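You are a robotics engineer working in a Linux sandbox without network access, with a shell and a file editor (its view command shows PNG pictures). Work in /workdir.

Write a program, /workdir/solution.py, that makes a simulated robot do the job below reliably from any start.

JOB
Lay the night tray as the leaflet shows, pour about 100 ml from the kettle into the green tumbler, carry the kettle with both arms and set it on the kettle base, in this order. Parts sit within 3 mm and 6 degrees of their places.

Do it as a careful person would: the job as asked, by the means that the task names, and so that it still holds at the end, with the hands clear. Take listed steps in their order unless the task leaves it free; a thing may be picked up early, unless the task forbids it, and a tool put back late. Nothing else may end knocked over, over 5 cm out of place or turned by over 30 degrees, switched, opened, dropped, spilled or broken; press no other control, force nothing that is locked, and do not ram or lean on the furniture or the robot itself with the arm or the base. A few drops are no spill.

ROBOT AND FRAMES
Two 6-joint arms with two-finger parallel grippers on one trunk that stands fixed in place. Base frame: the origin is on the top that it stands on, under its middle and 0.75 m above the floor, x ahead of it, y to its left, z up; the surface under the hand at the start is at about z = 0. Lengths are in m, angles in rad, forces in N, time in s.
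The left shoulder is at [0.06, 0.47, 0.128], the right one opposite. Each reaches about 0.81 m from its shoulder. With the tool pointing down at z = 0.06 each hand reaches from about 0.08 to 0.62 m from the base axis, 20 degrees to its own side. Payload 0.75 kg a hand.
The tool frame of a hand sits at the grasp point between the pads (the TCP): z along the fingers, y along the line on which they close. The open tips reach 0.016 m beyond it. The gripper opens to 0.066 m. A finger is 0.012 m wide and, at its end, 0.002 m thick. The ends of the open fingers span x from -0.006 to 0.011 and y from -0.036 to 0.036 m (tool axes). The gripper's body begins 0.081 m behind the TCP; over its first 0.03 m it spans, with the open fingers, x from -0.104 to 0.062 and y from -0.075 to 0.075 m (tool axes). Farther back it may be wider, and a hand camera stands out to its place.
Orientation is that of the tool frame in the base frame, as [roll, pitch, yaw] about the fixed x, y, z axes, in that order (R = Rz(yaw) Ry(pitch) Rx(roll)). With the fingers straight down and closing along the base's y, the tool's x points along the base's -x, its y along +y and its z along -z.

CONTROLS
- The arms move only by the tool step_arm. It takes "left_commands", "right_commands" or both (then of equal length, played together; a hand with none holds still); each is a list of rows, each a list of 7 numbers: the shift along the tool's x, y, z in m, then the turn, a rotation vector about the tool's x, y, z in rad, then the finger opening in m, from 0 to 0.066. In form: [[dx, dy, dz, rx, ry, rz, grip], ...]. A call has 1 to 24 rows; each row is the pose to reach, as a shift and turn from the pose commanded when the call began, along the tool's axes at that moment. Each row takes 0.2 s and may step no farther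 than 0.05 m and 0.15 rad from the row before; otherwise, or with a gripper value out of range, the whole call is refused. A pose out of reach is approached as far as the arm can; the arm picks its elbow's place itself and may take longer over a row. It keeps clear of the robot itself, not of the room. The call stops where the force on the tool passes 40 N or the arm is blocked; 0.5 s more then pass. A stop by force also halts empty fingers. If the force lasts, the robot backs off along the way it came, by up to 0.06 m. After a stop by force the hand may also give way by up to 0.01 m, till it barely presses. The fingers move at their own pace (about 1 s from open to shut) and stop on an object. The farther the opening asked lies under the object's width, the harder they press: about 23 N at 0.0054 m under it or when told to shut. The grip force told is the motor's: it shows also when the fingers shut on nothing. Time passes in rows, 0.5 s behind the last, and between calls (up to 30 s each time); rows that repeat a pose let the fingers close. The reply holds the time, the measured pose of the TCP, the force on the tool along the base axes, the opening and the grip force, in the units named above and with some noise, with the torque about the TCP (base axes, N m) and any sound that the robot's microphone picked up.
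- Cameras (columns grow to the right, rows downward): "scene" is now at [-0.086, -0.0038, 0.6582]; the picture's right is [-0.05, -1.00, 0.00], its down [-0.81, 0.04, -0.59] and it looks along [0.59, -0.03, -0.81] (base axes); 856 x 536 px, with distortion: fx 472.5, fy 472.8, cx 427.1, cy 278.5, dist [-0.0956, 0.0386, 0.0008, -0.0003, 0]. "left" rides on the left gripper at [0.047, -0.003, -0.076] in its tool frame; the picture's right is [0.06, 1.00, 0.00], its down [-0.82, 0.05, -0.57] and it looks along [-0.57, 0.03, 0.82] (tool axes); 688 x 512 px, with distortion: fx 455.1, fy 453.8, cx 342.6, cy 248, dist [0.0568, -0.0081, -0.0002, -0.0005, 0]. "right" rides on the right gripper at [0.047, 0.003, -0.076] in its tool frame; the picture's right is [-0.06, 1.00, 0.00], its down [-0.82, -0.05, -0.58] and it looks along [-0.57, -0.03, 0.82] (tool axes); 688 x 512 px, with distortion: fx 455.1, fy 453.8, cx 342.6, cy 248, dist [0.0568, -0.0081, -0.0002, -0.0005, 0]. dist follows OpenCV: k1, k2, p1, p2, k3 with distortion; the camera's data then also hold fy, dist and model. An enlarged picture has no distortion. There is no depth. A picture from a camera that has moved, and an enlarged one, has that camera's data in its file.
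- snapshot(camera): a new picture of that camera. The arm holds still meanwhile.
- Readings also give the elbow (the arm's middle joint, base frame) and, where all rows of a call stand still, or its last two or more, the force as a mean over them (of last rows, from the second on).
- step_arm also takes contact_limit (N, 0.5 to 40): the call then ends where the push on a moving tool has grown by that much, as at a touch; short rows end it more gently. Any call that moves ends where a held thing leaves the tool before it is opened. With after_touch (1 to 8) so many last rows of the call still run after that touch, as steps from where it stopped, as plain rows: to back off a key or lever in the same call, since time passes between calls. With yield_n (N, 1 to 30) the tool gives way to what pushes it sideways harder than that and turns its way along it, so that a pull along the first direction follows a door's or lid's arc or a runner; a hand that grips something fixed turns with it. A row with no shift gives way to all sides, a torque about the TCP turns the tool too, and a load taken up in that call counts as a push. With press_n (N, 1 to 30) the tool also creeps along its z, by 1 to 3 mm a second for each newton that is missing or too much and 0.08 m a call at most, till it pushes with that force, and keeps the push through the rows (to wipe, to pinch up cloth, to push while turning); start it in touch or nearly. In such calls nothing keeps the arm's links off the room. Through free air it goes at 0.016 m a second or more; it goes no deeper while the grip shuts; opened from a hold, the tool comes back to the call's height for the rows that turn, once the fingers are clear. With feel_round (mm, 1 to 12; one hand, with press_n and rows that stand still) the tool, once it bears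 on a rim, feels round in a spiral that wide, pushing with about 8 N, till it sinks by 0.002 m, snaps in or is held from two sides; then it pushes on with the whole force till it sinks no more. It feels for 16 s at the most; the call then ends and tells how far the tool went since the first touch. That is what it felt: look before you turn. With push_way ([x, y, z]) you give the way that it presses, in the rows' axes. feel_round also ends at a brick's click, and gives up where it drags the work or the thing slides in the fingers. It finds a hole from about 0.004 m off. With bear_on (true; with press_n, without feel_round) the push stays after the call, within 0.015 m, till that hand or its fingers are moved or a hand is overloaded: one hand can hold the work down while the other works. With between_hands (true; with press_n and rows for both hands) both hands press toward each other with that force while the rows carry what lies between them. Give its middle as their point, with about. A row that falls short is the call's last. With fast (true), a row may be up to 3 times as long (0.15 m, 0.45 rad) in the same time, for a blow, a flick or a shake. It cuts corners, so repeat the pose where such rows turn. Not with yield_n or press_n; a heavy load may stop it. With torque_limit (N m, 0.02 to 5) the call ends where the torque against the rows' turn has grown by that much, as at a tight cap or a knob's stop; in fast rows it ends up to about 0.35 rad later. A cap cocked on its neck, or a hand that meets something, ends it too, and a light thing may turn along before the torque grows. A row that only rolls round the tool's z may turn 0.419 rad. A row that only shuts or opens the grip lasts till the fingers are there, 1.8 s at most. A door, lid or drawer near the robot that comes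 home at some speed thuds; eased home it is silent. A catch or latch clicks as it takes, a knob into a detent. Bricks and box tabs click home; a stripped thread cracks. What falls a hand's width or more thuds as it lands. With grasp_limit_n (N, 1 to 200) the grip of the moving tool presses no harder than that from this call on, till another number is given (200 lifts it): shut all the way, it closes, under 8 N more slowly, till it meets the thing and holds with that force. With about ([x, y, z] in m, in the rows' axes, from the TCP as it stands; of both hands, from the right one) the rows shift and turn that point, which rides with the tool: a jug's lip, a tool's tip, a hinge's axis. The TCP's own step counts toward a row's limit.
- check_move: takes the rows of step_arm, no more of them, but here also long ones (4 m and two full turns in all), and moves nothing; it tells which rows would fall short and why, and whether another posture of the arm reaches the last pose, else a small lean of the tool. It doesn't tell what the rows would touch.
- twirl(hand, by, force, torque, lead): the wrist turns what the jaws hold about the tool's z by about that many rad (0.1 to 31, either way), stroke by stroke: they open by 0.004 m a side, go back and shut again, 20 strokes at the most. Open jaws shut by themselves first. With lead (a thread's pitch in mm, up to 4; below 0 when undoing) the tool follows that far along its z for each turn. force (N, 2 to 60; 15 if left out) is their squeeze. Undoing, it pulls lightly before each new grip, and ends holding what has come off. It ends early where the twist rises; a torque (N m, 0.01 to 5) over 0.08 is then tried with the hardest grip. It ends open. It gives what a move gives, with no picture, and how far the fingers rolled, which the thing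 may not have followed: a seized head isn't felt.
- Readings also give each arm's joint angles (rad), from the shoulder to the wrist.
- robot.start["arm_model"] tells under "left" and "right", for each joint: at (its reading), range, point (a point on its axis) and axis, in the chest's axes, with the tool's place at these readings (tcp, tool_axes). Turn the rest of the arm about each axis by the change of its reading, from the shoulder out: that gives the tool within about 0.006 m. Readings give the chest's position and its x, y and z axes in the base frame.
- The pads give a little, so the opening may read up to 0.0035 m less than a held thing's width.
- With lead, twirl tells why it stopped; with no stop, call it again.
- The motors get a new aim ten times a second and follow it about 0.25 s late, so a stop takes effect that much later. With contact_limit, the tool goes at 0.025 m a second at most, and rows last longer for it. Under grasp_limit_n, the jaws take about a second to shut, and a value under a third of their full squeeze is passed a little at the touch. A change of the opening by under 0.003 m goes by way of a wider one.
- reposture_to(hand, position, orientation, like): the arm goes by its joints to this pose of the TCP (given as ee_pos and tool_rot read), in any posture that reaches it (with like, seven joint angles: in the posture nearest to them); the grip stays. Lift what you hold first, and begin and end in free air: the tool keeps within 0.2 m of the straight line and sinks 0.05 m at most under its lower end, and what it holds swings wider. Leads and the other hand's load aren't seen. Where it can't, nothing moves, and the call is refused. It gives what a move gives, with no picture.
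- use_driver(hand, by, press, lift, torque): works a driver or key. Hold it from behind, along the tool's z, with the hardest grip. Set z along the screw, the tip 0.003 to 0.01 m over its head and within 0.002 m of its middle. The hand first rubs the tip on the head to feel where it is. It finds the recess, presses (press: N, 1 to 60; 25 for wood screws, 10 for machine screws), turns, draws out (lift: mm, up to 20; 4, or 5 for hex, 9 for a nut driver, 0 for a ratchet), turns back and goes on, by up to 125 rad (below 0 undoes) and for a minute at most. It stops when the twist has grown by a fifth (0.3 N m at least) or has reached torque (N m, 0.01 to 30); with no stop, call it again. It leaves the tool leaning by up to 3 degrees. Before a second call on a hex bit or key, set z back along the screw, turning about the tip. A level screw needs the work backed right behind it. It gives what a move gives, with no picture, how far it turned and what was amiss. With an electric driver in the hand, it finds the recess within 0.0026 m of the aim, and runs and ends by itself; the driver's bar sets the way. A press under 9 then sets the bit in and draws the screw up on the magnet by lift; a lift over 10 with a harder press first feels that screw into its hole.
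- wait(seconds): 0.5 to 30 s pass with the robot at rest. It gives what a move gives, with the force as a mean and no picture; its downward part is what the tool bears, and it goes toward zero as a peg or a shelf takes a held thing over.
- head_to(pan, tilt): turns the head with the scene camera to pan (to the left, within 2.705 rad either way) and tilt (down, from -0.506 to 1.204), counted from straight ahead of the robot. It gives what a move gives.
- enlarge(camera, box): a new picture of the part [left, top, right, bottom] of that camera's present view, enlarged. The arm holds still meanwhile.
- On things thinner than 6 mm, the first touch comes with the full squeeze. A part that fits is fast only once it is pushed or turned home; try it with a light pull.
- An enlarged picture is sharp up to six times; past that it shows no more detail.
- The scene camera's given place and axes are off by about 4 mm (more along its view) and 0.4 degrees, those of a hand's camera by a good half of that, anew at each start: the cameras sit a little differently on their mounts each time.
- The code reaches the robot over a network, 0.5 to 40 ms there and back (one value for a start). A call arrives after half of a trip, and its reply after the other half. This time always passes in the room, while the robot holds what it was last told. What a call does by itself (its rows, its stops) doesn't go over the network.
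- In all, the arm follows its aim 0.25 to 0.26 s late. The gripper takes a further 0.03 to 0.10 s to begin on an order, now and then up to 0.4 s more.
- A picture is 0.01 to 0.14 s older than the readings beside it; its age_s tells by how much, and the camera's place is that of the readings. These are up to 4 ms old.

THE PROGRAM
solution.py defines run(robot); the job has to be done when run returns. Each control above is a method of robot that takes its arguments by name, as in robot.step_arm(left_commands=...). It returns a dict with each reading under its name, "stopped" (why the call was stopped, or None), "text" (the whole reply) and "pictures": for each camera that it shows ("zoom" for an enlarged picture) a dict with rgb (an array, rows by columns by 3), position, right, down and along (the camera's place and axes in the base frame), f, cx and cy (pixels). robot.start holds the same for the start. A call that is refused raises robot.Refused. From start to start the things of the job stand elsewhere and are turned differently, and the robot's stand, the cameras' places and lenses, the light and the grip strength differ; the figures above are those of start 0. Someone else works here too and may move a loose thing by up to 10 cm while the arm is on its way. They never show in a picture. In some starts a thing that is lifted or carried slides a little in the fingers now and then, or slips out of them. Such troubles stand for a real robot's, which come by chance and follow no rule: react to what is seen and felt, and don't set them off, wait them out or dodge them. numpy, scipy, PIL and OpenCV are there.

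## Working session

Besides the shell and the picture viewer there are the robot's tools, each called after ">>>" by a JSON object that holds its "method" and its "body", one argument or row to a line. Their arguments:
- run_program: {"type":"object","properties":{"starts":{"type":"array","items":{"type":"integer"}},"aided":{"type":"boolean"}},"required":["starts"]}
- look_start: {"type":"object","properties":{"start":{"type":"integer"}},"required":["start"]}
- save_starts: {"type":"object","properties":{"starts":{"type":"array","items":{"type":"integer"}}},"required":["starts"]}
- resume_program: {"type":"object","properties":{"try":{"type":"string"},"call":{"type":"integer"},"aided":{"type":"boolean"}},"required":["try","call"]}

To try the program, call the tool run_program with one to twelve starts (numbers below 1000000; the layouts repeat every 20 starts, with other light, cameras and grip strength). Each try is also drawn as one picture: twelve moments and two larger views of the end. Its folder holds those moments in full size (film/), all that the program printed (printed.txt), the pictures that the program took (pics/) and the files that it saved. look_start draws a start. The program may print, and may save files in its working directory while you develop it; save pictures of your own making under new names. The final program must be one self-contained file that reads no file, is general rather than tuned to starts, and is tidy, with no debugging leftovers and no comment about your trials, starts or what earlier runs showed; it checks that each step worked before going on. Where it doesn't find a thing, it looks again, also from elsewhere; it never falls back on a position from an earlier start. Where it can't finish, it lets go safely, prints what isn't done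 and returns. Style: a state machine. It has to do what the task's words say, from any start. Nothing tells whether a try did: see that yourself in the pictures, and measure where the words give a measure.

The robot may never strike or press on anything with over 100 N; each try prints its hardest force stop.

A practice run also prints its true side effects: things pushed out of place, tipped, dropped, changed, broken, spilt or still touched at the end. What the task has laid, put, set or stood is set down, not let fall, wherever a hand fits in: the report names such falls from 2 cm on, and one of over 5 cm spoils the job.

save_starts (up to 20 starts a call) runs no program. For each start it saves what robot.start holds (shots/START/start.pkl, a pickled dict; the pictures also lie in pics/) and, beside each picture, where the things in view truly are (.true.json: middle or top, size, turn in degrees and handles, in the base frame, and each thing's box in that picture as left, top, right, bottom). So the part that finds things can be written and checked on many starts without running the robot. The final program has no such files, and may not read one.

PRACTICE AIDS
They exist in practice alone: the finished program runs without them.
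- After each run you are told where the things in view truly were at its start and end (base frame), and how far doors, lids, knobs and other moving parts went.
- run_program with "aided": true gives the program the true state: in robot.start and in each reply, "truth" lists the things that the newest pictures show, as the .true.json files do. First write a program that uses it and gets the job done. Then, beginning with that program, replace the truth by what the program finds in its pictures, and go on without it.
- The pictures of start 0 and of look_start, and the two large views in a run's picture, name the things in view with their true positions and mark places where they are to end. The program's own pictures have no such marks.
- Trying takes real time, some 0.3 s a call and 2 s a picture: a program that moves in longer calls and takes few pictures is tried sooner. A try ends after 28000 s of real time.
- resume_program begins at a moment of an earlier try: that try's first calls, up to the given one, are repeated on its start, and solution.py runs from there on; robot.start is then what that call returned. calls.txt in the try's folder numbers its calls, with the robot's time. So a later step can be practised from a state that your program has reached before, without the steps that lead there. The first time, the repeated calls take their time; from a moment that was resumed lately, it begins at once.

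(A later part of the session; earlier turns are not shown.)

```bash
cd /workdir && sed -n 1,420p src/z_job.py
```

```text
# ---------------------------------------------------------------------------------- the job

class State(enum.Enum):
    """Each state is carried out by the method of Job that has its name."""
    BEGIN = enum.auto()
    LOOK = enum.auto()
    CALIBRATE = enum.auto()
    CHOOSE = enum.auto()
    REACH = enum.auto()
    GRASP = enum.auto()
    LIFT = enum.auto()
    CARRY = enum.auto()
    HAND_OVER = enum.auto()
    ALIGN = enum.auto()
    INSERT = enum.auto()
    SLOT = enum.auto()
    NUDGE = enum.auto()
    RELEASE = enum.auto()
    REACH_KETTLE = enum.auto()
    GRASP_KETTLE = enum.auto()
    BRING_KETTLE = enum.auto()
    TILT = enum.auto()
    FILL = enum.auto()
    MEASURE = enum.auto()
    RETURN_KETTLE = enum.auto()
    SET_DOWN = enum.auto()
    LET_GO = enum.auto()
    RECOVER = enum.auto()
    STEADY_KETTLE = enum.auto()
    FREE_HAND = enum.auto()
    GIVE_UP = enum.auto()
    DONE = enum.auto()


MOST_VISITS = 12
SEATED_FIT, KETTLE_FIT, SURE_KETTLE_FIT = 0.34, 0.2, 0.43
RISING_RATE, STOPPING_TIME = 0.0012, 1.2
FIRST_CARD_LEEWAY, LAST_CARD_LEEWAY, KETTLE_LEEWAY = 0.0011, 0.0022, 0.003


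class Job:
    """The state machine: every state checks its own result and names the state that follows."""

    def __init__(self, robot):
        self.rig = Rig(robot)
        self.things = make_things()
        self.leaflet, self.board, self.tray, self.kettle, *self.parts = self.things
        self.holder, self.card, self.tumbler = self.parts[0], self.parts[1], self.parts[4]
        self.eyes, self.planner = Eyes(self.rig, self.things), Planner(self.rig, self.things)
        self.view = self.part = self.move = self.hold = self.goal = None
        self.laid, self.on_tray, self.card_leeway = [], [], FIRST_CARD_LEEWAY
        self.carrier = self.gauge = self.rest = self.kettle_at_first = None
        self.is_carrying, self.level, self.dry_stage = False, NO_WATER, READY
        self.state = State.BEGIN

    def run(self):
        visits = collections.Counter()
        while self.state is not State.DONE:
            visits[self.state, len(self.laid)] += 1
            if visits[self.state, len(self.laid)] > MOST_VISITS:
                self.state = State.GIVE_UP
            try:
                self.state = getattr(self, self.state.name.lower())()
            except (Trouble, ValueError, self.rig.robot.Refused) as trouble:
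                print(f"{self.state.name.lower()}: {trouble}")
                self.state = State.DONE if self.state is State.GIVE_UP else State.RECOVER

    # ------------------------------------------------------------------ shared steps

    def travel(self, arm, goal):
        if np.abs(goal - arm.aim).max() > 0.01:
            held = self.part if self.hold is not None and arm is self.move.arm else None
            for q in self.planner.route(arm, goal, held):
                self.rig.swing({arm: q})
        if arm.has_stopped and arm.grip > 0:
            with contextlib.suppress(self.rig.robot.Refused):
                self.rig.reposture(arm, goal)
        self.follow_hand()

    def withdraw(self, arm, away):
        """Slides the hand away; at the edge of its reach, also toward its shoulder."""
        inward = unit((origin(arm.shoulder) - origin(arm.tool())) * [1, 1, 0])
        tools = shift(away + np.outer(mm(0, 10, 20, 40), inward)) @ arm.tool(arm.aim)
        self.rig.slide(arm, tools[(arm.solve(tools)[1] > -0.05).argmax()], 0.008)
        self.follow_hand()

    def park(self):
        for arm in self.rig.arms:
            self.travel(arm, parked(arm))

    def follow_hand(self):
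        if self.hold is not None:
            self.part.pose = self.move.arm.tool() @ inverse(self.hold)

    def seat(self, part):
        return self.tray.pose @ part.place

    def seek(self, thing):
        """Finds a thing from the head, or else from the hands; gives the view that it was measured in."""
        found = self.eyes.find(thing, self.view) or self.eyes.find(thing, self.eyes.overview())
        for arm, (side, pitch) in itertools.product(self.rig.arms, ((0.15, 0), (0.15, 30), (0.38, 10))):
            if not found and self.hold is None:
                self.travel(arm, hand_down(arm, 0.27, side, 0.34, pitch))
                found = self.eyes.find(thing, self.eyes.overview(arm))
                self.park()
        if not found:
            raise Trouble(f"the {thing.name} is nowhere to be seen")
        return found.views[0]

    def seek_tray(self):
        before = self.tray.pose
        try:
            view = self.seek(self.tray)
        finally:
            self.tray.pose = before if self.tray.pose is None else self.tray.pose
        for part in self.laid:
            part.pose = self.seat(part)
        return view

    def check_seats(self, view):
        """Strikes off the laid parts that do not sit right; gives those that the view has shown."""
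        shown = []
        for part in list(self.laid):
            found = self.eyes.match_seated(part, self.seat(part), view)
            is_hidden = found.seen < 4 * part.shape.size or part is self.holder and self.card in self.laid
            if is_hidden or found.quality > SEATED_FIT:
                shown.append(part)
            if part is self.card and found.quality > SEATED_FIT:
                part.pose = found.pose
            if part not in shown or part is self.card and not self.card_is_centred():
                self.laid.remove(part)
        return shown

    def card_is_centred(self):
        """Whether the card stands in the middle of its slot. Once it has passed, only a real shift fails it."""
        is_centred = abs(placed(inverse(self.seat(self.card)), origin(self.card.pose))[0]) < self.card_leeway
        self.card_leeway = LAST_CARD_LEEWAY if is_centred else min(self.card_leeway + 0.0002, LAST_CARD_LEEWAY)
        return is_centred

    def two_views(self, radius):
        """Pictures of the held part from its hand and from the head."""
        from_hand = self.eyes.look(self.move.arm)
        self.follow_hand()
        from_head = self.eyes.zoom(self.view, self.part.middle(), radius)
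        from_head.slack = 0.002
        return [from_hand, from_head]

    def check_hold(self, views):
        """Measures how the part lies in the hand; says whether it was seen there."""
        arm = self.move.arm
        if not self.feels_part(arm):
            raise Trouble(f"the {self.part.name} is not in the hand")
        found = self.eyes.match_held(self.part, arm, views)
        if found.quality > GOOD_FIT:
            self.part.pose, self.hold = found.pose, inverse(found.pose) @ arm.tool()
        return found.quality > GOOD_FIT

    def feels_part(self, arm):
        width = self.part.width(self.move.grasp)
        return max(width - 0.007, 0.0003) < arm.width < width + 0.004

    # ------------------------------------------------------------------ looking round

    def begin(self):
        for arm in self.rig.arms:
            self.rig.reposture(arm, parked(arm))
        self.rig.take(self.rig.robot.head_to(pan=0.0, tilt=0.95))
        self.view = self.eyes.overview()
        self.seek(self.tray)
        self.eyes.level_head(self.tray, self.view)
        return State.LOOK

    def look(self):
        """Makes sure of where everything is, and of which parts sit in their places."""
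        self.park()
        self.view = self.eyes.overview()
        self.on_tray = self.check_seats(self.seek_tray())
        for thing in self.things:
            if thing is self.card and thing.pose is None:
                thing.pose = standing(self.board.pose) @ RACK
            if thing not in [self.tray, *self.on_tray] and not self.eyes.confirm(thing, self.view):
                self.seek(thing)
        return State.CHOOSE if all(arm.is_calibrated for arm in self.rig.arms) else State.CALIBRATE

    def calibrate(self):
        """Learns where an arm truly is from pictures of the tray."""
        arm = next(arm for arm in self.rig.arms if not arm.is_calibrated)
        middle, sightings, miss = self.tray.middle(), [], 1.0
        for q in viewpoints(arm, self.planner, middle):
            self.travel(arm, q)
            self.rig.wait(0.5)
            view = self.eyes.look(arm)
            found = self.eyes.match_from_afar(self.tray, view)
            if found.quality > GOOD_FIT + 0.1:
                sightings.append((arm.q, self.tray.pose @ inverse(found.pose) @ view.pose, found.information))
                miss = fit_errors(arm, sightings, middle)
        arm.is_calibrated = len(sightings) > 3 and miss < 0.003
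        if not arm.is_calibrated:
            arm.errors = np.zeros(18)
        return State.LOOK

    # ------------------------------------------------------------------ laying the tray

    def choose(self):
        """Plans the move of the next part, or of one that is in its way."""
        waiting = [part for part in self.parts if part not in self.laid]
        if not waiting:
            return State.DONE if self.kettle_is_home() and self.is_poured() else State.REACH_KETTLE
        part = waiting[0]
        if part not in self.on_tray:
            self.seek(part)
        self.part, self.move = self.planner.next_move(part, self.seat(part), waiting[1:])
        if not self.move:
            raise Trouble(f"no way to take the {part.name}")
        self.part.pose = self.move.start
        return State.REACH

    def reach(self):
        """Brings the open hand before the part, and measures the part from there."""
        arm, part = self.move.arm, self.part
        hover = part.pose @ self.move.grasp @ self.move.roll @ shift(-BACK_OFF * Z)
        arm.grip = part.opening(self.move.grasp)
        self.travel(arm, arm.solve(hover)[0])
        for _ in range(3):
            found = self.eyes.match_before_hand(part, self.eyes.look(arm), self.view)
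            if found.quality < GOOD_FIT:
                return State.LOOK
            part.pose = found.pose
            if not is_near(found.pose, self.move.start, 0.018, 12 * DEG):
                return State.LOOK
            hover = part.pose @ self.move.grasp @ self.move.roll @ shift(-BACK_OFF * Z)
            if is_near(arm.tool(), hover, 0.006, 4 * DEG):
                break
            self.rig.slide(arm, hover)
        self.rig.settle(arm, hover @ shift(0.012 * Z), -0.012 * hover[:3, 2], 0.002)
        return State.GRASP

    def grasp(self):
        """Puts the fingers round the part, makes sure that it still is there, and closes them."""
        arm, part = self.move.arm, self.part
        tool = part.pose @ self.move.grasp @ self.move.roll
        self.rig.settle(arm, tool, -0.01 * tool[:3, 2], 0.0015)
        found = self.eyes.match_resting(part, part.pose, self.eyes.look(arm), 0.002)
        if found.quality < 0.8 * GOOD_FIT:
            raise Trouble(f"the {part.name} is no longer between the fingers")
        self.rig.set_grip([arm], 0.0)
        if not self.feels_part(arm):
            raise Trouble(f"the fingers missed the {part.name}")
        self.hold = self.move.grasp @ shift(origin(inverse(found.pose @ self.move.grasp) @ arm.tool()) * [1, 0, 1])
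        return State.NUDGE if part is self.card and part in self.on_tray else State.LIFT

    def lift(self):
        self.withdraw(self.move.arm, LIFT * Z)
        self.check_hold(self.two_views(self.part.shape.size + 0.03))
        return State.CARRY

    def carry(self):
        """Takes the part to above where it goes, as it now lies in the hand."""
        arm, part = self.move.arm, self.part
        next_up = part is next(other for other in self.parts if other not in self.laid)
        move = self.planner.move(part, self.seat(part) if next_up else None, (arm, self.hold))
        if not move:
            raise Trouble(f"no way to set the {part.name} down")
        self.move = move
        self.travel(arm, arm.solve(shift((LIFT + 0.005) * Z) @ move.goal @ self.hold)[0])
        return State.ALIGN if move.is_final or part.can_stand else State.HAND_OVER

    def hand_over(self):
        """Lets the other hand take the card by its free half."""
        giver, card = self.move.arm, self.part
        self.rig.slide(giver, self.move.goal @ self.hold)
        self.check_hold(self.two_views(card.shape.size + 0.03))
        taking = self.planner.take_over(card, card.pose, self.seat(card), giver, self.hold)
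        if not taking:
            raise Trouble("the other hand cannot take the card")
        taker, tool = taking.arm, card.pose @ taking.grasp
        taker.grip = card.opening(taking.grasp)
        self.travel(taker, taker.solve(tool @ shift(-BACK_OFF * Z))[0])
        self.rig.settle(taker, tool @ shift(-0.04 * Z), -0.012 * tool[:3, 2], 0.002)
        self.rig.settle(taker, tool, -0.01 * tool[:3, 2], 0.0015)
        self.rig.set_grip([taker], 0.0)
        is_taken, leaving = self.feels_part(taker), taker
        if is_taken:
            self.move, self.hold, leaving = taking, inverse(card.pose) @ taker.tool(), giver
        self.rig.set_grip([leaving], card.opening(taking.grasp))
        self.withdraw(leaving, -BACK_OFF * leaving.tool()[:3, 2])
        self.travel(leaving, parked(leaving))
        return State.LIFT if is_taken else State.CARRY

    def way_down(self, goal):
        """Tool poses that lead from above a part's goal down to it, by the way that the arm reaches best."""
        if not self.move.is_final or self.part is self.card:
            return shift(np.outer(mm(24 if self.move.is_final else 12, -3), Z)) @ goal @ self.hold
        ways = self.part.ways_in(goal) @ self.hold
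        rooms = self.move.arm.solve(shift(0.012 * Z) @ ways[:, 0])[1]
        return ways[np.minimum(rooms, 0.15).argmax()]

    def measure_goal(self, views):
        """Where the part has to go, as this hand's camera sees it; None if the tray has been moved."""
        if not self.move.is_final:
            return self.move.goal
        found = self.eyes.match(self.tray, self.tray.pose, views, ([0.004, 0.004, 0.0015], [0.004, 0.004, 0.03]),
                                (0.006, 0.003, 0.002, 0.001))
        if found.quality < GOOD_FIT:
            return None
        found.anchor_views()
        return found.pose @ inverse(self.tray.pose) @ self.move.goal

    def align(self):
        """Measures part and tray in the same pictures, until the part hangs right over its place."""
        arm = self.move.arm
        self.goal = self.move.goal
        for attempt in range(4):
            hover = self.way_down(self.goal)[0]
            self.rig.slide(arm, shift(0.012 * Z) @ hover)
            views = self.two_views(0.1)
            self.goal = self.measure_goal(views)
            if self.goal is None:
                self.withdraw(arm, 0.01 * Z)
                self.travel(arm, parked(arm))
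                self.view = self.eyes.overview()
                self.seek_tray()
                return State.CARRY
            self.check_hold(views)
            if is_near(self.way_down(self.goal)[0], hover, 0.004, 3 * DEG):
                break
        return State.SLOT if self.part is self.card else State.INSERT

    def insert(self):
        """Lowers the part into its place, and checks that it went home."""
        arm = self.move.arm
        hover, *way = self.way_down(self.goal)
        self.rig.settle(arm, hover, 0.01 * Z)
        for tool in way:
            self.rig.slide(arm, tool, 0.003)
        height = origin(self.goal @ self.hold)[2] + 0.0035
        if origin(arm.tool())[2] > height and self.move.is_final:
            self.rig.play({arm: arm.solve(self.part.wiggle(self.goal) @ self.hold)[0]})
        is_home = origin(arm.tool())[2] < height
        views = self.two_views(0.1)
        goal = self.measure_goal(views)
        if self.check_hold(views) and goal is not None:
            is_home = self.part.pose[2, 3] < goal[2, 3] + 0.0065 if is_home else is_near(self.part.pose, goal)
        if is_home:
            return State.RELEASE
        self.withdraw(arm, 0.025 * Z)
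        return State.ALIGN

    def slot(self):
        """Lowers the card to the floor of its slot, and checks that it has not stopped on top of the holder."""
        arm = self.move.arm
        hover, home = self.way_down(self.goal)
        self.rig.settle(arm, hover, 0.01 * Z)
        self.rig.settle(arm, home, 0.012 * Z, 0.001)
        if arm.tool()[2, 3] < home[2, 3] + 0.013:
            return State.RELEASE
        self.withdraw(arm, 0.03 * Z)
        return State.ALIGN

    def nudge(self):
        """Moves the card along its slot by as much as the head saw it to be off."""
        arm, along = self.move.arm, self.move.goal[:3, 0]
        tool = shift(along * dot(along, origin(self.move.goal) - origin(self.move.start))) @ arm.tool()
        self.rig.slide(arm, shift(0.008 * Z) @ tool, 0.003)
        self.rig.settle(arm, tool, 0.008 * Z, 0.0007)
        return State.RELEASE

    def release(self):
        arm, part = self.move.arm, self.part
        self.rig.set_grip([arm], part.opening(self.move.grasp))
        self.hold = None
        if self.move.is_final:
            self.laid.append(part)
        self.withdraw(arm, -BACK_OFF * arm.tool()[:3, 2])
        return State.LOOK

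    # ------------------------------------------------------------------ the kettle

    def is_poured(self):
        return millilitres(self.level) > LEAST_ML

    def kettle_is_home(self):
        """Whether the kettle stands where it stood on its base, however it is turned."""
        view = self.seek(self.kettle)
        found = self.eyes.match(self.kettle, standing(self.kettle.pose), [view], self.kettle.looseness,
                                (0.006, 0.003, 0.002, 0.001), retries=8)
        if self.rest is None:
            self.kettle_at_first = origin(found.pose)
        return found.quality > GOOD_FIT and norm(origin(found.pose) - self.kettle_at_first) < KETTLE_LEEWAY

    def match_kettle(self, *guesses, reach=0.012):
        """The kettle's best fit near any of the guesses, in pictures from both hands and from the head."""
        views = [self.eyes.look(arm) for arm in self.rig.arms]
        middles = placed(np.array(guesses), self.kettle.shape.middle)
        radius = self.kettle.shape.size + 0.02 + 0.5 * norm(middles - middles.mean(0)).max()
        views.append(self.eyes.zoom(self.view, middles.mean(0), radius))
        for view in views:
            view.slack = 0.002
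        if len(guesses) > 1:
            guesses = search(views[-1], self.kettle.shape, guesses, reach)[:12]
        return max((self.eyes.match(self.kettle, guess, views, (0.006, 0.05), (0.01, 0.006, 0.004, 0.003, 0.002))
                    for guess in guesses), key=lambda found: found.quality)

    def check_carry(self, has_slid=False):
        """Measures how the kettle hangs in the hands; gives how far its foot or spout was off."""
        carrier = self.carrier
        self.kettle.pose = carrier.felt()
        found = self.match_kettle(self.kettle.pose)
        if has_slid or found.quality < SURE_KETTLE_FIT:
            slid = self.match_kettle(*carrier.slides(), reach=0.003)
            if slid.quality > found.quality + 0.03 and not is_near(slid.pose, found.pose, 0.1, 3 * DEG):
                found = slid
        if found.quality > KETTLE_FIT:
            self.kettle.pose = found.pose
            carrier.correct(found.pose)
        point = SPOUT if carrier.stage > LIFTED else mm(0, 0, 15)
        return norm((placed(self.kettle.pose, point) - placed(carrier.pose(carrier.stage), point))[:2])

    def reach_kettle(self):
        """Plans the pour, and puts the fingers of the free hands round the handle."""
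```

```bash
cd /workdir && sed -n 420,660p src/z_job.py
```

```text
        """Plans the pour, and puts the fingers of the free hands round the handle."""
        kettle = self.kettle
        if not self.carrier:
            self.carrier = Carrier(self.rig, *plan_pour(
                self.rig, kettle, kettle.pose if self.rest is None else self.rest, self.tumbler,
                self.planner.obstacles(None, [kettle]), origin(self.view.pose)))
        carrier = self.carrier
        free = [(self.rig.arms.index(arm), arm) for arm in carrier.free_arms()]
        carrier.meet(kettle.pose)
        for k, arm in free:
            arm.grip = OPEN
            self.travel(arm, arm.solve(carrier.holds(carrier.stage)[k] @ shift(-0.045 * Z))[0])
        found = self.match_kettle(kettle.pose)
        if found.quality < KETTLE_FIT or not is_near(found.pose, kettle.pose, 0.015, 8 * DEG):
            raise Trouble("the kettle is no longer where it was")
        kettle.pose = found.pose
        for k, arm in free:
            carrier.meet(found.pose_in(k))
            hold = carrier.holds(carrier.stage)[k]
            self.rig.settle(arm, hold @ shift(-0.033 * Z), -0.012 * hold[:3, 2], 0.003)
            self.rig.settle(arm, hold @ OVERREACH[arm.side], -0.01 * hold[:3, 2], 0.0025)
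        return State.GRASP_KETTLE

    def grasp_kettle(self):
        """Closes the hands, and lifts the kettle onto its course."""
        carrier = self.carrier
        self.rig.set_grip(self.rig.arms, 0.0)
        found = self.match_kettle(self.kettle.pose)
        if carrier.free_arms() or found.quality < KETTLE_FIT:
            raise Trouble("a hand has missed the kettle's handle")
        if self.rest is None:
            self.rest = found.pose
            carrier.course = Course(self.rest, placed(self.tumbler.pose, RIM), carrier.course.turn,
                                    self.planner.obstacles(None, [self.kettle]))
        self.is_carrying = True
        carrier.take_up(found.pose)
        self.check_carry()
        if self.kettle.pose[2, 3] < self.rest[2, 3] + 0.012:
            raise Trouble("the kettle has not come off its base")
        return self.next_with_kettle(True)

    def next_with_kettle(self, is_firm):
        """A kettle that is not held firmly goes back to its base, to be taken anew."""
        if self.gauge:
            return State.MEASURE
        return State.BRING_KETTLE if is_firm and not self.is_poured() else State.RETURN_KETTLE

    def sees_tumbler(self):
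        found = self.eyes.confirm(self.tumbler, self.eyes.zoom(self.view, self.tumbler.middle(), 0.09))
        if found:
            self.tumbler.pose = found.pose
        return bool(found)

    def bring_kettle(self):
        """Carries the kettle until its spout is over the tumbler."""
        if not self.sees_tumbler():
            return State.RETURN_KETTLE
        self.carrier.travel(READY)
        for _ in range(3):
            if self.check_carry() < 0.006:
                return State.TILT if self.sees_tumbler() else State.RETURN_KETTLE
            self.carrier.move(READY)
        return State.RETURN_KETTLE

    def tilt_to(self, stage):
        if stage > LAST_POUR:
            raise Trouble("the kettle cannot be tilted farther")
        self.carrier.travel(stage)
        self.kettle.pose = self.carrier.felt()

    def tilt(self):
        """Tilts step by step until water runs, and keeps the last picture from before that."""
        self.gauge = Gauge(self.eyes, self.view, self.tumbler, self.kettle, self.level)
        self.gauge.before, self.dry_stage = self.gauge.blueness(), self.carrier.stage
        while True:
            self.tilt_to(self.carrier.stage + np.interp(self.carrier.stage, [44, 66], [4, 1.7]))
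            first = self.gauge.blueness()
            self.rig.wait(1.2)
            second = self.gauge.blueness()
            if self.gauge.shows_flow(first, second) or self.gauge.level(second) > max(0.025, self.level + 0.006):
                return State.FILL
            self.gauge.before, self.dry_stage = second, self.carrier.stage

    def fill(self):
        """Keeps a thin stream running until the level is right."""
        clock, level = self.rig.reply["clock"], self.gauge.level(self.gauge.blueness())
        rate = 0.001
        while millilitres(level + rate * STOPPING_TIME) < WANTED_ML:
            if rate < RISING_RATE:
                self.tilt_to(self.carrier.stage + 0.6)
            self.rig.wait(0.8)
            self.carrier.feel()
            earlier, lower = clock, level
            clock, level = self.rig.reply["clock"], self.gauge.level(self.gauge.blueness())
            rate = np.clip((level - lower) / (clock - earlier), 0, 0.008)
            if self.carrier.stage > self.dry_stage + 6 and level < self.level + 0.005:
                break
        return State.MEASURE

    def measure(self):
        """Tilts back to where the kettle cast the same shadows as before the water ran, and reads the level."""
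        highest = self.carrier.stage
        self.carrier.move(self.dry_stage)
        self.tilt_to(self.dry_stage)
        self.rig.wait(2)
        self.level = self.gauge.level(self.gauge.blueness())
        print(f"{millilitres(self.level):.0f} ml are in the tumbler")
        if self.is_poured() or self.carrier.is_loose():
            return State.RETURN_KETTLE
        self.tilt_to(max(self.dry_stage, highest - 4))
        return State.TILT

    def return_kettle(self):
        """Rights the kettle and carries it back; on the way it looks how far it has slid in the hands."""
        self.gauge = None
        self.carrier.travel(min(self.carrier.stage, READY / 2))
        self.check_carry()
        self.carrier.travel(LIFTED)
        return State.SET_DOWN

    def lower_kettle(self):
        for stage, share, gain in ((-6, 1, 0.5), (-8.5, 1, 0.3), (-10.5, 0.7, 0), (-12, 0.3, 0), (-12.5, 0, 0)):
            self.carrier.move(stage, share, gain)

    def set_down(self):
        """Centres the kettle over its base and lowers it until the base bears it."""
        carrier = self.carrier
        for _ in range(5):
            carrier.move(-3)
            if self.check_carry() < 0.0015:
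                break
        self.lower_kettle()
        self.check_carry()
        if self.kettle.pose[2, 3] < self.rest[2, 3] + 0.005:
            return State.LET_GO
        carrier.travel(LIFTED)
        return State.SET_DOWN

    def leave_handle(self, arm):
        self.withdraw(arm, -(0.045 + OVERREACH[arm.side][2, 3]) * arm.tool()[:3, 2])

    def let_go(self):
        self.is_carrying = False
        for arm in self.rig.arms:
            arm.load = np.zeros(3)
        self.rig.set_grip(self.rig.arms, OPEN)
        for arm in self.rig.arms:
            self.leave_handle(arm)
        self.carrier = self.gauge = None
        return State.LOOK

    # ------------------------------------------------------------------ when something went wrong

    def recover(self):
        """Gets the hand into free air; goes on with what it still holds, or looks anew."""
        if self.view is None or self.tray.pose is None:
            return State.BEGIN
        if self.is_carrying:
            self.carrier.find_stage()
            return State.STEADY_KETTLE
        if self.carrier:
            return State.LET_GO
        if self.move:
            arm = self.move.arm
            self.rig.wait(0.5)
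            if self.hold is not None and self.feels_part(arm):
                self.check_hold(self.two_views(self.part.shape.size + 0.03))
            else:
                self.hold = None
                self.rig.set_grip([arm], self.part.opening(self.move.grasp))
            if origin(arm.tool())[2] < 0.16:
                self.withdraw(arm, LIFT * Z if self.hold is not None else -BACK_OFF * arm.tool()[:3, 2])
            if self.hold is not None and arm.has_stopped:
                with contextlib.suppress(self.rig.robot.Refused):
                    self.rig.reposture(arm, arm.aim)
            self.part.distrust(self.move.grasp)
        self.follow_hand()
        return State.LOOK if self.hold is None else State.CARRY

    def steady_kettle(self):
        """Finds how the kettle hangs now, and rights it so far that no water runs."""
        carrier = self.carrier
        self.rig.wait(0.5)
        if carrier.free_arms():
            return State.FREE_HAND
        for _ in range(2):
            self.check_carry(has_slid=True)
            carrier.move(np.clip(carrier.stage, LIFTED, self.dry_stage))
        return self.next_with_kettle(not carrier.is_loose() and not any(arm.has_stopped for arm in self.rig.arms))

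    def free_hand(self):
        """Takes a hand that has lost the kettle away from it, and finds how the kettle now hangs in the other."""
        free = self.carrier.free_arms()
        if len(free) > 1:
            return State.LET_GO
        for arm in free:
            arm.load = np.zeros(3)
            self.leave_handle(arm)
        self.rig.set_grip(free, OPEN)
        found = self.match_kettle(*self.carrier.swings())
        if found.quality < KETTLE_FIT:
            raise Trouble("the kettle is not to be made out")
        self.kettle.pose = found.pose
        return State.REACH_KETTLE

    def give_up(self):
        """Says what is not done, sets down what is held and takes the hands away."""
        steps = [f"laying the {part.name}" for part in self.parts if part not in self.laid]
        steps += [] if self.is_poured() else ["pouring 100 ml"]
        print("Not done:", ", ".join(steps + ["carrying the kettle and setting it on its base"]))
        if self.is_carrying:
            with contextlib.suppress(Trouble):
                free = self.carrier.free_arms()
                if not free:
                    self.carrier.travel(-3)
                    self.lower_kettle()
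                elif len(free) == 1:
                    arm = self.rig.other(*free)
                    self.rig.slide(arm, shift(-arm.tool()[2, 3] * Z) @ arm.tool(), 0.004, contact_limit=15)
        if self.carrier:
            self.let_go()
        if self.hold is not None:
            arm = self.move.arm
            self.move = self.move._replace(is_final=False)
            move = self.planner.move(self.part, None, (arm, self.hold))
            if move and self.part.can_stand:
                self.travel(arm, arm.solve(shift(LIFT * Z) @ move.goal @ self.hold)[0])
            with contextlib.suppress(Trouble):
                height = placed(self.part.pose, self.part.points)[:, 2].min()
                self.rig.slide(arm, shift(-height * Z) @ arm.tool(), 0.004, contact_limit=10)
            self.release()
        self.park()
        return State.DONE


def run(robot):
    Job(robot).run()
```

```bash
cd /workdir && cat dev/rl.py dev/t3.py dev/t10.py; ls runs/023_start128 runs/023_start128/pics | head -150; cat runs/023_start128/printed.txt; ls runs/024_start128/st | head -60
```

```text
# run library: load dumped fits/states of a traced run
exec(open("/workdir/dev/lib.py").read())
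__name__='__main__'
exec(open('/workdir/dev/trace.py').read())
def R(run):return glob.glob(f'/workdir/runs/{run}*')[0]
def get(run,pat):
    f=sorted(glob.glob(f'{R(run)}/st/{pat}*'))[0];o=undump(f)
    fresh={t.name:t for t in make_things()}
    for t in (o[0].things if isinstance(o[0],Eyes) else o[1].things):t.__dict__.update({k:v for k,v in fresh[t.name].__dict__.items() if k!='pose'})
    return o
def calls(run):return pickle.load(open(R(run)+'/calls.pkl','rb'))
def view_at(run,k,job):
    C={c[0]:c for c in calls(run)}
    js=[j for j in glob.glob(R(run)+'/pics/*.json') if not j.endswith('true.json') and not j.split('/')[-1].startswith('000')];js.sort(key=lambda j:int(j.split('/')[-1].split('_')[0]))
    p=json.load(open(js[[c for c in sorted(C) if C[c][1] in('snapshot','enlarge')].index(k)]));p['rgb']=cv2.imread(f'{R(run)}/vw/{k:04d}.png')[:,:,::-1];v=View(p);v.pose=v.pose@job.eyes.scene_error;return v
def last_tray_zoom(run,n):return max(c[0] for c in calls(run) if c[0]<=n and c[1]=='snapshot' and c[2]['camera']=='scene')+1
from lib import *
NAMES={'leaflet':'night tray leaflet','board':'night board','tray':'bamboo night tray','kettle':'kettle','card holder':'card holder','card':'good night card','tin':'camomile tin','honey jar':'mini honey jar','tumbler':'green tumbler'}
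def fakezoom(p,box):
    k=856/(box[2]-box[0]);z=dict(position=p['position'],right=p['right'],down=p['down'],along=p['along'],f=p['f']*k,cx=(p['cx']-box[0])*k,cy=(p['cy']-box[1])*k,rgb=np.zeros((537,856,3)))
    w=View(z);u=np.stack(np.meshgrid(np.arange(856),np.arange(537)),-1).reshape(-1,2);uv=View(p).project(origin(w.pose)+w.rays(u)).reshape(537,856,2).astype(np.float32)
    z['rgb']=cv2.remap(p['rgb'],uv[...,0],uv[...,1],cv2.INTER_LANCZOS4);return z
class Replay:
    def __init__(s,k):
        s.D=load(k);s.start=dict(s.D['shots'][0]['r'],pictures=Fake(k%20).start['pictures']);s.n=0
    def snapshot(s,camera):return dict(pictures={'scene':s.D['shots'][0]['pic']})
    def enlarge(s,camera,box):
        s.n+=1;p=s.D['shots'][0]['pic'];v=View(p);ray=v.rays([(box[0]+box[2])/2,(box[1]+box[3])/2])[0];P=origin(v.pose)+ray*.7
        for z in s.D['shots'][1:]:
            w=View(z['pic'])
            if norm(w.project(P)-[428,268])<130 and abs(np.log(w.focal[0]/(p['f']*856/(box[2]-box[0]))))<.7:return dict(pictures={'zoom':z['pic']})
        return dict(pictures={'zoom':fakezoom(p,box)})
if __name__=='__main__':
  ims=[];out={};O=pickle.load(open('dev/t1.pkl','rb'))
  last={};mn=Eyes.measure
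  def spy(s,t,*a,**k):m=mn(s,t,*a,**k);last.setdefault('m',[]).append(m);return m
  Eyes.measure=spy
  for k in ([int(a) for a in sys.argv[1:]] or ZOOMED):
    r=Replay(k);rig=Rig(r);things=make_things();eyes=Eyes(rig,things);c=camera_pose(r.D['shots'][0]['pic']);eyes.scene_error=inverse(c)@O[k]['C']@c
    v=eyes.overview();T=dict(truth(k%20));T.update({o['name']:o for o in r.D['shots'][0]['truth']});line=str(k);im=None;t0=time.time()
    for t in things:
        if t.name=='card':t.pose=things[1].pose@RACK
        r.n=0;last['m']=[];ok=eyes.find(t,v);o=T.get(NAMES[t.name] if t.name!='kettle' else 'kettle base');q=' '.join(f'{m.quality*100:.0f}/{m.worth*100:.0f}' for m in last['m'][-r.n:])
        if ok:
            im=draw(v,t.shape,t.pose,im);e=norm(((t.middle() if isinstance(t,Part) else origin(t.pose))-o['centre'])[:3 if isinstance(t,Part) else 2])*1e3 if o else -1
            line+=f"|{t.name[:3]} {q} e{e:.0f}"+(f" t{lean(t.pose)/DEG:.0f}" if lean(t.pose)>.05 else '')+('' if eyes.confirm(t,v) else '?')
        else:line+=f'|{t.name} LOST {q}'
    print(line,round(time.time()-t0));ims.append(im[80:,100:]);out[k]={t.name:t.pose for t in things}
  if len(sys.argv)==1:pickle.dump(out,open('dev/t3.pkl','wb'))
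  montage(ims[:4],'v/a.png',2,None)
# kettle planner on the 20 layouts
from t8 import *
import lib
def laid(k):
    rig,things=world(k);tray=things[2]
    for p in things[4:]:p.pose=tray.pose@p.place
    return rig,things
EYE=np.array([-.086,0,.658])
if __name__=='__main__':
  for k in [int(a) for a in sys.argv[1:]] or range(20):
    rig,things=laid(k);P=Planner(rig,things);kettle,tumbler=things[3],things[8];t0=time.time()
    solids=P.obstacles(None,[kettle])
    line=f'{k} K{origin(kettle.pose)[:2].round(2)} T{origin(tumbler.pose)[:2].round(2)} '
    try:course,*grips=plan_pour(rig,kettle,kettle.pose,tumbler,solids,EYE)
    except Trouble as e:print(line,e,round(time.time()-t0));continue
    c=Carrier(rig,course,*grips);line+=f'turn{course.turn/DEG:.0f} '
    T=np.array([c.holds(s)@np.array(list(OVERREACH.values())) for s in np.maximum(STAGES,ON_BASE)]);L=hand_loads(course.pose(STAGES),*origin(c.grips))
    for i,a in enumerate(rig.arms):
        q,room=a.solve(T[:,i]);tq=a.torques(q,L[i])[:,1]
        line+=f"| {a.side[0]} x{c.grips[i,0,3]*1e3:.0f} z{c.grips[i,2,3]*1e3:.0f} sw{np.arcsin(c.grips[i,1,2])/DEG:.0f} pv{c.pivots[i]:.2f} dn{lean(T[0,i])/DEG-90:.0f}>{lean(T[-2,i])/DEG-90:.0f} room{room.min():.2f} tq{tq[0]:.1f},{tq[1:12].max():.1f},{tq[-2]:.1f} gap{a.gaps(q,finger_points(OPEN),solids).min()*1e3:.0f} "
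    print(line,'h',((placed(course.pose(np.array([40,60,72,84.])),SPOUT)[:,2]-.115)*1e3).round(),'top',round(course.knots[:12,2,3].max()-.08,3),round(time.time()-t0),flush=True)
runs/023_start128:
calls.txt
film
film.png
pics
printed.txt
solution.py

runs/023_start128/pics:
000_left.json
000_left.png
000_right.json
000_right.png
000_scene.json
000_scene.png
004_scene.json
004_scene.png
005_zoom.json
005_zoom.png
006_zoom.json
006_zoom.png
007_scene.json
007_scene.png
008_zoom.json
008_zoom.png
009_zoom.json
009_zoom.png
010_zoom.json
010_zoom.png
011_zoom.json
011_zoom.png
013_zoom.json
013_zoom.png
014_zoom.json
014_zoom.png
016_zoom.json
016_zoom.png
018_zoom.json
018_zoom.png
022_left.json
022_left.png
028_left.json
028_left.png
033_left.json
033_left.png
039_left.json
039_left.png
044_left.json
044_left.png
049_left.json
049_left.png
054_scene.json
054_scene.png
055_zoom.json
055_zoom.png
059_right.json
059_right.png
064_right.json
064_right.png
072_right.json
072_right.png
077_right.json
077_right.png
082_right.json
082_right.png
085_right.json
085_right.png
088_scene.json
088_scene.png
089_zoom.json
089_zoom.png
090_zoom.json
090_zoom.png
092_right.json
092_right.png
094_right.json
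094_right.png
097_scene.json
097_scene.png
098_zoom.json
098_zoom.png
099_zoom.json
099_zoom.png
100_zoom.json
100_zoom.png
101_zoom.json
101_zoom.png
102_zoom.json
102_zoom.png
106_right.json
106_right.png
109_right.json
109_right.png
113_right.json
113_right.png
114_zoom.json
114_zoom.png
121_right.json
121_right.png
122_zoom.json
122_zoom.png
131_right.json
131_right.png
132_zoom.json
132_zoom.png
139_scene.json
139_scene.png
140_zoom.json
140_zoom.png
141_zoom.json
141_zoom.png
143_right.json
143_right.png
146_right.json
146_right.png
151_right.json
151_right.png
152_zoom.json
152_zoom.png
156_right.json
156_right.png
157_zoom.json
157_zoom.png
168_scene.json
168_scene.png
169_zoom.json
169_zoom.png
171_left.json
171_left.png
174_left.json
174_left.png
184_scene.json
184_scene.png
185_zoom.json
185_zoom.png
186_zoom.json
186_zoom.png
188_right.json
188_right.png
191_right.json
191_right.png
196_right.json
196_right.png
197_zoom.json
197_zoom.png
201_right.json
201_right.png
202_zoom.json
202_zoom.png
205_right.json
choose: no way to take the tumbler
choose: no way to take the tumbler
choose: no way to take the tumbler
choose: no way to take the tumbler
choose: no way to take the tumbler
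choose: no way to take the tumbler
choose: no way to take the tumbler
choose: no way to take the tumbler
choose: no way to take the tumbler
choose: no way to take the tumbler
choose: no way to take the tumbler
Not done: laying the tumbler, pouring 100 ml, carrying the kettle and setting it on its base
f0005_measure_tray.pkl
f0006_match_tray.pkl
f0009_measure_leaflet.pkl
f0010_measure_board.pkl
f0011_measure_kettle.pkl
f0012_measure_holder.pkl
f0013_measure_tin.pkl
f0014_measure_jar.pkl
f0015_measure_tumbler.pkl
f0018_match_from_afar_tray.pkl
f0022_match_from_afar_tray.pkl
f0026_match_from_afar_tray.pkl
f0030_match_from_afar_tray.pkl
f0034_match_from_afar_tray.pkl
f0038_match_from_afar_tray.pkl
f0045_match_from_afar_tray.pkl
f0049_match_from_afar_tray.pkl
f0055_match_from_afar_tray.pkl
f0059_match_from_afar_tray.pkl
f0063_match_from_afar_tray.pkl
f0066_match_from_afar_tray.pkl
f0073_match_before_hand_holder.pkl
f0076_match_resting_holder.pkl
f0081_match_held_holder.pkl
f0086_match_held_holder.pkl
f0086_match_tray.pkl
f0093_match_held_holder.pkl
f0093_match_tray.pkl
f0100_match_seated_holder.pkl
f0104_match_before_hand_card.pkl
f0107_match_resting_card.pkl
f0112_match_held_card.pkl
f0117_match_held_card.pkl
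f0117_match_tray.pkl
f0128_match_seated_card.pkl
f0128_match_seated_holder.pkl
f0132_match_before_hand_tin.pkl
f0135_match_resting_tin.pkl
f0140_match_held_tin.pkl
f0145_match_held_tin.pkl
f0149_match_held_tin.pkl
f0155_match_seated_card.pkl
f0155_match_seated_holder.pkl
f0158_match_before_hand_tin.pkl
f0161_match_resting_tin.pkl
f0166_match_held_tin.pkl
f0172_match_held_tin.pkl
f0172_match_tray.pkl
f0179_match_held_tin.pkl
f0179_match_tray.pkl
f0185_match_seated_card.pkl
f0185_match_seated_holder.pkl
f0185_match_seated_tin.pkl
f0188_match_before_hand_jar.pkl
f0191_match_resting_jar.pkl
f0196_match_held_jar.pkl
f0200_match_held_jar.pkl
f0200_match_tray.pkl
f0207_match_held_jar.pkl
f0207_match_tray.pkl
```

```bash
cd /workdir && ls runs/023_start128/pics/*.png | sed 's#.*/##' | tail -60 | tr '\n' ' '; echo; tail -50 runs/023_start128/calls.txt | cut -c1-160; cat dev/trace.py; cat dev/lib.py
```

```text
206_zoom.png 212_scene.png 213_zoom.png 214_zoom.png 216_left.png 219_left.png 223_left.png 224_zoom.png 230_left.png 231_zoom.png 237_left.png 238_zoom.png 244_scene.png 245_zoom.png 246_zoom.png 248_right.png 251_right.png 255_right.png 256_zoom.png 260_right.png 261_zoom.png 267_right.png 268_zoom.png 274_scene.png 275_zoom.png 276_zoom.png 279_right.png 282_scene.png 283_zoom.png 284_zoom.png 285_scene.png 286_zoom.png 287_zoom.png 288_scene.png 289_zoom.png 290_zoom.png 291_scene.png 292_zoom.png 293_zoom.png 294_scene.png 295_zoom.png 296_zoom.png 297_scene.png 298_zoom.png 299_zoom.png 300_scene.png 301_zoom.png 302_zoom.png 303_scene.png 304_zoom.png 305_zoom.png 306_scene.png 307_zoom.png 308_zoom.png 309_scene.png 310_zoom.png 311_zoom.png 312_scene.png 313_zoom.png 314_zoom.png 
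231 397.7 s step_arm
232 398.8 s step_arm
233 398.8 s snapshot
234 398.9 s enlarge
235 400.6 s step_arm
236 401.6 s wait
237 403.6 s step_arm
238 406.8 s step_arm
239 409.9 s step_arm
240 409.9 s snapshot
241 410.0 s enlarge
242 410.5 s enlarge
243 417.2 s step_arm
244 420.5 s step_arm
245 420.6 s snapshot
246 425.4 s step_arm
247 429.3 s step_arm
248 429.3 s snapshot
249 429.4 s enlarge
250 429.7 s enlarge
251 431.3 s snapshot
252 431.3 s enlarge
253 431.7 s enlarge
254 433.2 s snapshot
255 433.2 s enlarge
256 433.6 s enlarge
257 435.1 s snapshot
258 435.2 s enlarge
259 435.5 s enlarge
260 436.9 s snapshot
261 436.9 s enlarge
262 437.2 s enlarge
263 438.7 s snapshot
264 438.7 s enlarge
265 439.3 s enlarge
266 440.7 s snapshot
267 440.8 s enlarge
268 441.2 s enlarge
269 442.6 s snapshot
270 442.7 s enlarge
271 443.0 s enlarge
272 444.5 s snapshot
273 444.5 s enlarge
274 444.8 s enlarge
275 447.0 s snapshot
276 447.1 s enlarge
277 447.4 s enlarge
278 448.8 s snapshot
279 448.9 s enlarge
280 449.4 s enlarge


# ======== development wrapper (not part of the final program)
import pickle, time, traceback, os, io, sys
np.set_printoptions(precision=1, suppress=True, linewidth=200)
RESUME = None
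class Proxy:
    def __init__(s, robot): s.robot, s.n, s.start, s.Refused, s.clock, s.truth, s.calls = robot, 0, robot.start, robot.Refused, 0, None, []
    def __getattr__(s, name):
        def call(**kw):
            s.n += 1
            if time.time() - TR['t0'] > TR.get('cap', 80 * 60): raise RuntimeError('watchdog')
            try: r = getattr(s.robot, name)(**kw)
            except s.robot.Refused as e:
                note(f'   REFUSED {name} {e}'); raise
            s.clock = r.get('clock', s.clock); s.truth = r.get('truth', s.truth)
            s.calls.append((s.n, name, kw, {k: v for k, v in r.items() if k != 'pictures'},
                            {a.side: dict(aim=a.aim.copy(), trim=a.trim.copy(), way=a.way.copy(), load=a.load.copy(), told=a.told.copy()) for a in TR['job'].rig.arms} if 'job' in TR else None))
            if r.get('stopped'): note(f"   STOP {r['stopped']}")
            if r.get('sound') or 'thud' in r.get('text', ''): note('   SOUND ' + str(r.get('sound') or r['text'][-200:]))
            return r
        return call
TR = {}
def note(*a):
    with open('trace.txt', 'a') as f: print(f"{TR['px'].n:4d}", *a, file=f)
class Pk(pickle.Pickler):
    def persistent_id(s, o):
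        if isinstance(o, Proxy): return ('robot',)
        if isinstance(o, type) and globals().get(o.__name__) is o and o.__module__ == Job.__module__: return ('class', o.__name__)
        if isinstance(o, Shape): return ('class', next(k for k, v in globals().items() if v is o))
        if isinstance(o, View):
            return ('view', o.file, {k: v for k, v in o.__dict__.items() if k not in ('rgb', 'blurs', 'hidden', 'robot')}, np.packbits(o.hidden), np.packbits(o.robot))
        if isinstance(o, dict) and 'pictures' in o: return ('dict', {k: v for k, v in o.items() if k != 'pictures'})
class Unpk(pickle.Unpickler):
    robot = None
    def persistent_load(s, p):
        if p[0] == 'robot': return s.robot
        if p[0] == 'class': return globals()[p[1]]
        if p[0] == 'dict': return p[1]
        v = View.__new__(View); v.__dict__.update(p[2]); v.blurs = {}
        v.rgb = cv2.imread(p[1])[:, :, ::-1].astype(np.float32); h, w = v.rgb.shape[:2]
        v.hidden, v.robot = (np.unpackbits(m)[:h * w].reshape(h, w).copy() for m in p[3:])
        return v
def dump(o, name):
    os.makedirs('st', exist_ok=True)
    with open(f'st/{name}.pkl', 'wb') as f: Pk(f).dump(o)
def undump(path, robot=None):
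    u = Unpk(open(path, 'rb')); u.robot = robot; return u.load()
def overlay(tag, thing, found, views):
    os.makedirs('ov', exist_ok=True); ims = []
    for k, view in enumerate(views):
        im = np.clip(view.rgb[:, :, ::-1] * min(2.5, 130 / view.rgb.mean()), 0, 255).astype(np.uint8).copy()
        im[view.hidden > 0] = im[view.hidden > 0] * 0.75 + np.uint8([40, 0, 40])
        for u in view.outline(thing.shape, shift(found.state[6 + 3 * k:9 + 3 * k]) @ found.pose)[1]:
            if abs(u).max() < 1e4: cv2.circle(im, (int(u[0] * 16), int(u[1] * 16)), 20, (0, 255, 0), -1, cv2.LINE_AA, 4)
        ims.append(im[:512])
    im = np.hstack(ims); cv2.putText(im, f"{TR['px'].n} {tag} {thing.name} q{found.quality:.2f}", (4, 26), 0, .9, (0, 255, 255), 2)
    cv2.imwrite(f"ov/{TR['px'].n:04d}_{tag}_{thing.name.split()[-1]}.jpg", im)
def off(a, b):
    w = untwist(inverse(a) @ b); return f'{w[:3] * 1e3}mm {w[3:] / DEG}deg'
def install():
    look = Eyes.look
    def look2(s, arm=None, box=None):
        v = look(s, arm, box)
        os.makedirs('vw', exist_ok=True); v.file = os.path.abspath(f"vw/{TR['px'].n:04d}.png")
        cv2.imwrite(v.file, v.rgb[:, :, ::-1].astype(np.uint8), [cv2.IMWRITE_PNG_COMPRESSION, 1]); v.truth = TR['px'].truth; return v
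    Eyes.look = look2
    depth = [0]
    def spy(name, get):
        f = getattr(Eyes, name)
        def g(s, thing, *a, **k):
            before = thing.pose; top = not depth[0]
            if top and name != 'confirm': dump((s, thing, a, k), f"f{TR['px'].n:04d}_{name}_{thing.name.split()[-1]}")
            depth[0] += 1
            try: m = f(s, thing, *a, **k)
            finally: depth[0] -= 1
            if name == 'match': TR['q'] = m.quality
            if top and name == 'confirm':
                if not m and before is not None: note(f'   not confirmed: {thing.name} q{TR["q"]:.2f}')
            elif top:
                note(f"   {name} {thing.name} q{m.quality:.2f} w{m.worth:.2f} seen{m.seen * 1e3:.0f}", off(before, m.pose) if before is not None else (placed(m.pose, thing.shape.middle) * 1e3, f'lean{lean(m.pose) / DEG:.0f}'))
                overlay(name[6:] or name, thing, m, m.views)
            return m
        setattr(Eyes, name, g)
    for name in ('match', 'match_near', 'measure', 'match_from_afar', 'match_before_hand', 'match_held', 'confirm', 'match_seated', 'match_resting'):
        if name == 'match_near':
            def quiet(s, *a, f=Eyes.match_near, **k):
                depth[0] += 1
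                try: return f(s, *a, **k)
                finally: depth[0] -= 1
            Eyes.match_near = quiet
        else: spy(name, None)
    settle = Rig.settle
    def settle2(s, arm, tool, *a, **k):
        n = TR['px'].n; r = settle(s, arm, tool, *a, **k); note(f"   settle {TR['px'].n - n} calls", (origin(arm.tool()) - origin(tool)) * 1e3, untwist(arm.tool() @ inverse(tool))[3:] / DEG); return r
    Rig.settle = settle2
    grip = Rig.set_grip
    def grip2(s, arms, *a, **k):
        r = grip(s, arms, *a, **k); note('   grip', a, [f"{x.width * 1e3:.1f} {s.reply[x.side + '_gripper_force']}N" for x in arms]); return r
    Rig.set_grip = grip2
    cmove = Carrier.move
    def cmove2(s, stage, *a, **k):
        n = TR['px'].n; r = cmove(s, stage, *a, **k); rep = s.rig.reply
        tr = [(o['centre'], o['yaw'], o['tilt']) for o in TR['px'].truth or [] if o['name'] == 'kettle']
        note(f"   carry {stage:.1f} felt{lean(s.felt()) / DEG:.1f} t{rep['clock']:.1f} miss", (s.misses() * 1e3).ravel().round(0), 'off', (s.offsets * 1e3).ravel().round(0), 'w', [round(x.width * 1e3, 1) for x in s.rig.arms],
             'F', np.r_[rep['left_contact_force'], rep['right_contact_force']].round(0), tr or ''); return r
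    Carrier.move = cmove2
    flow, level, blue = Gauge.shows_flow, Gauge.level, Gauge.blueness
    def flow2(a, b):
        c = np.abs(a - b)[np.isfinite(a - b)]; r = flow(a, b)
        note(f"   flow {r} seen{c.size / a.size:.2f} q25 {np.quantile(c, .25):.4f} n", [int((c > t).sum()) for t in (.04, .06, .08, .12)]); return r
    def level2(s, b):
        r = level(s, b); note(f"   level {r * 1e3:.0f} {millilitres(r):.0f}ml t{TR['px'].clock:.1f}"); return r
    def blue2(s):
        b = blue(s); os.makedirs('bl', exist_ok=True); np.save(f"bl/{TR['px'].n:04d}.npy", b.astype(np.float16)); return b
    Gauge.shows_flow, Gauge.level, Gauge.blueness = staticmethod(flow2), level2, blue2
    plan = plan_pour
    def plan2(*a):
        r = plan(*a); note(f'   pour turn{r[0].turn / DEG:.0f}', [(g[:3, 3] * 1e3, g[:3, 2] * 10, round(p, 2)) for g, p in r[1:]]); return r
    globals()['plan_pour'] = plan2
    move = Planner.move
    def move2(s, part, *a, **k):
        m = move(s, part, *a, **k)
        note(f'   plan {part.name}', m and f"{m.arm.side} cost{m.cost:.1f} final{int(m.is_final)} lean{180 - lean(m.start @ m.grasp) / DEG:.0f}>{180 - lean(m.goal @ m.grasp) / DEG:.0f} h{m.grasp[2, 3] * 1e3:.0f} roll{untwist(m.roll)[3] / DEG:.0f} from{origin(m.start) * 1e3} to{origin(m.goal) * 1e3}"); return m
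    Planner.move = move2
    for state in State:
        if state is State.DONE: continue
        def wrapped(s, f=getattr(Job, state.name.lower()), state=state):
            px = TR['px']; dump((state.name, s), f's{px.n:04d}_{state.name.lower()}')
            note(f"{state.name} {s.part.name if s.part else ''} clock{px.clock:.0f} real{time.time() - TR['t0']:.0f} cpu{time.process_time():.0f}")
            try: return f(s)
            except Trouble as e:
                note('   TROUBLE', e); raise
        setattr(Job, state.name.lower(), wrapped)
def run(robot):
    TR.update(px=Proxy(robot), t0=time.time()); install(); px = TR['px']
    try:
        if RESUME:
            name, job = undump(RESUME, px); px.n = int(os.path.basename(RESUME)[1:5]); job.state = State[name]
            if 'patch' in globals(): patch(job)
        else: job = Job(px)
        TR['job'] = job
        job.run()
    except Exception:
        note(traceback.format_exc()); print(traceback.format_exc()[-700:])
    finally:
        pickle.dump(px.calls, open('calls.pkl', 'wb')); note(f"END clock{px.clock:.0f} real{time.time() - TR['t0']:.0f} cpu{time.process_time():.0f}")
import glob,pickle,json,time,sys
for f in sorted(glob.glob('/workdir/src/*.py')): exec(compile(open(f).read(),f,'exec'))
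np.set_printoptions(precision=4,suppress=True,linewidth=170)
class Fake:
    def __init__(s,k): s.start=pickle.load(open(f'/workdir/shots/{k}/start.pkl','rb'))
def truth(k):
    th={}
    for f in glob.glob(f'/workdir/shots/{k}/pics/*.true.json'):
        for o in json.load(open(f))['things']: th.setdefault(o['name'],o)
    return th
def flat(o,z=0): return shift([o['centre'][0],o['centre'][1],z])@spin(Z,o['yaw']*DEG)
def load(k):
    f=sorted(glob.glob(f'/workdir/runs/*_start{k}/data.pkl'))[0] if isinstance(k,int) else f'/workdir/runs/{k}/data.pkl'
    return pickle.load(open(f,'rb'))
ZOOMED=[20,21,22,23,24,25,26,27,28,30,31,32,33,35,36,37,39]
sys.path.insert(0,'/workdir');from mont import montage
def draw(view,shape,pose,im=None,col=(0,255,0),gain=1.6,sc=1):
    if im is None:
        im=np.clip(view.rgb[:,:,::-1]*gain,0,255).astype(np.uint8).copy();im[view.hidden>0]=im[view.hidden>0]//2+np.uint8([50,0,50])
        if sc!=1:im=cv2.resize(im,None,fx=sc,fy=sc,interpolation=cv2.INTER_CUBIC)
    for u in (view.outline(shape,pose)[1]+.5)*sc-.5:
        if abs(u).max()<1e4:cv2.circle(im,(int(u[0]*16),int(u[1]*16)),20,col,-1,cv2.LINE_AA,4)
    return im
def around(view,im,P,size,out=240,text=''):
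    c=view.project(np.asarray(P));r=max(8,int(size/view.grain(np.asarray(P))));c=np.clip(c,0,np.array(im.shape[1::-1])-1)
    o=cv2.resize(cv2.getRectSubPix(im,(r,r),tuple(map(float,c))),(out,out),interpolation=cv2.INTER_AREA);cv2.putText(o,text,(2,14),0,.45,(0,255,255),1);return o
```

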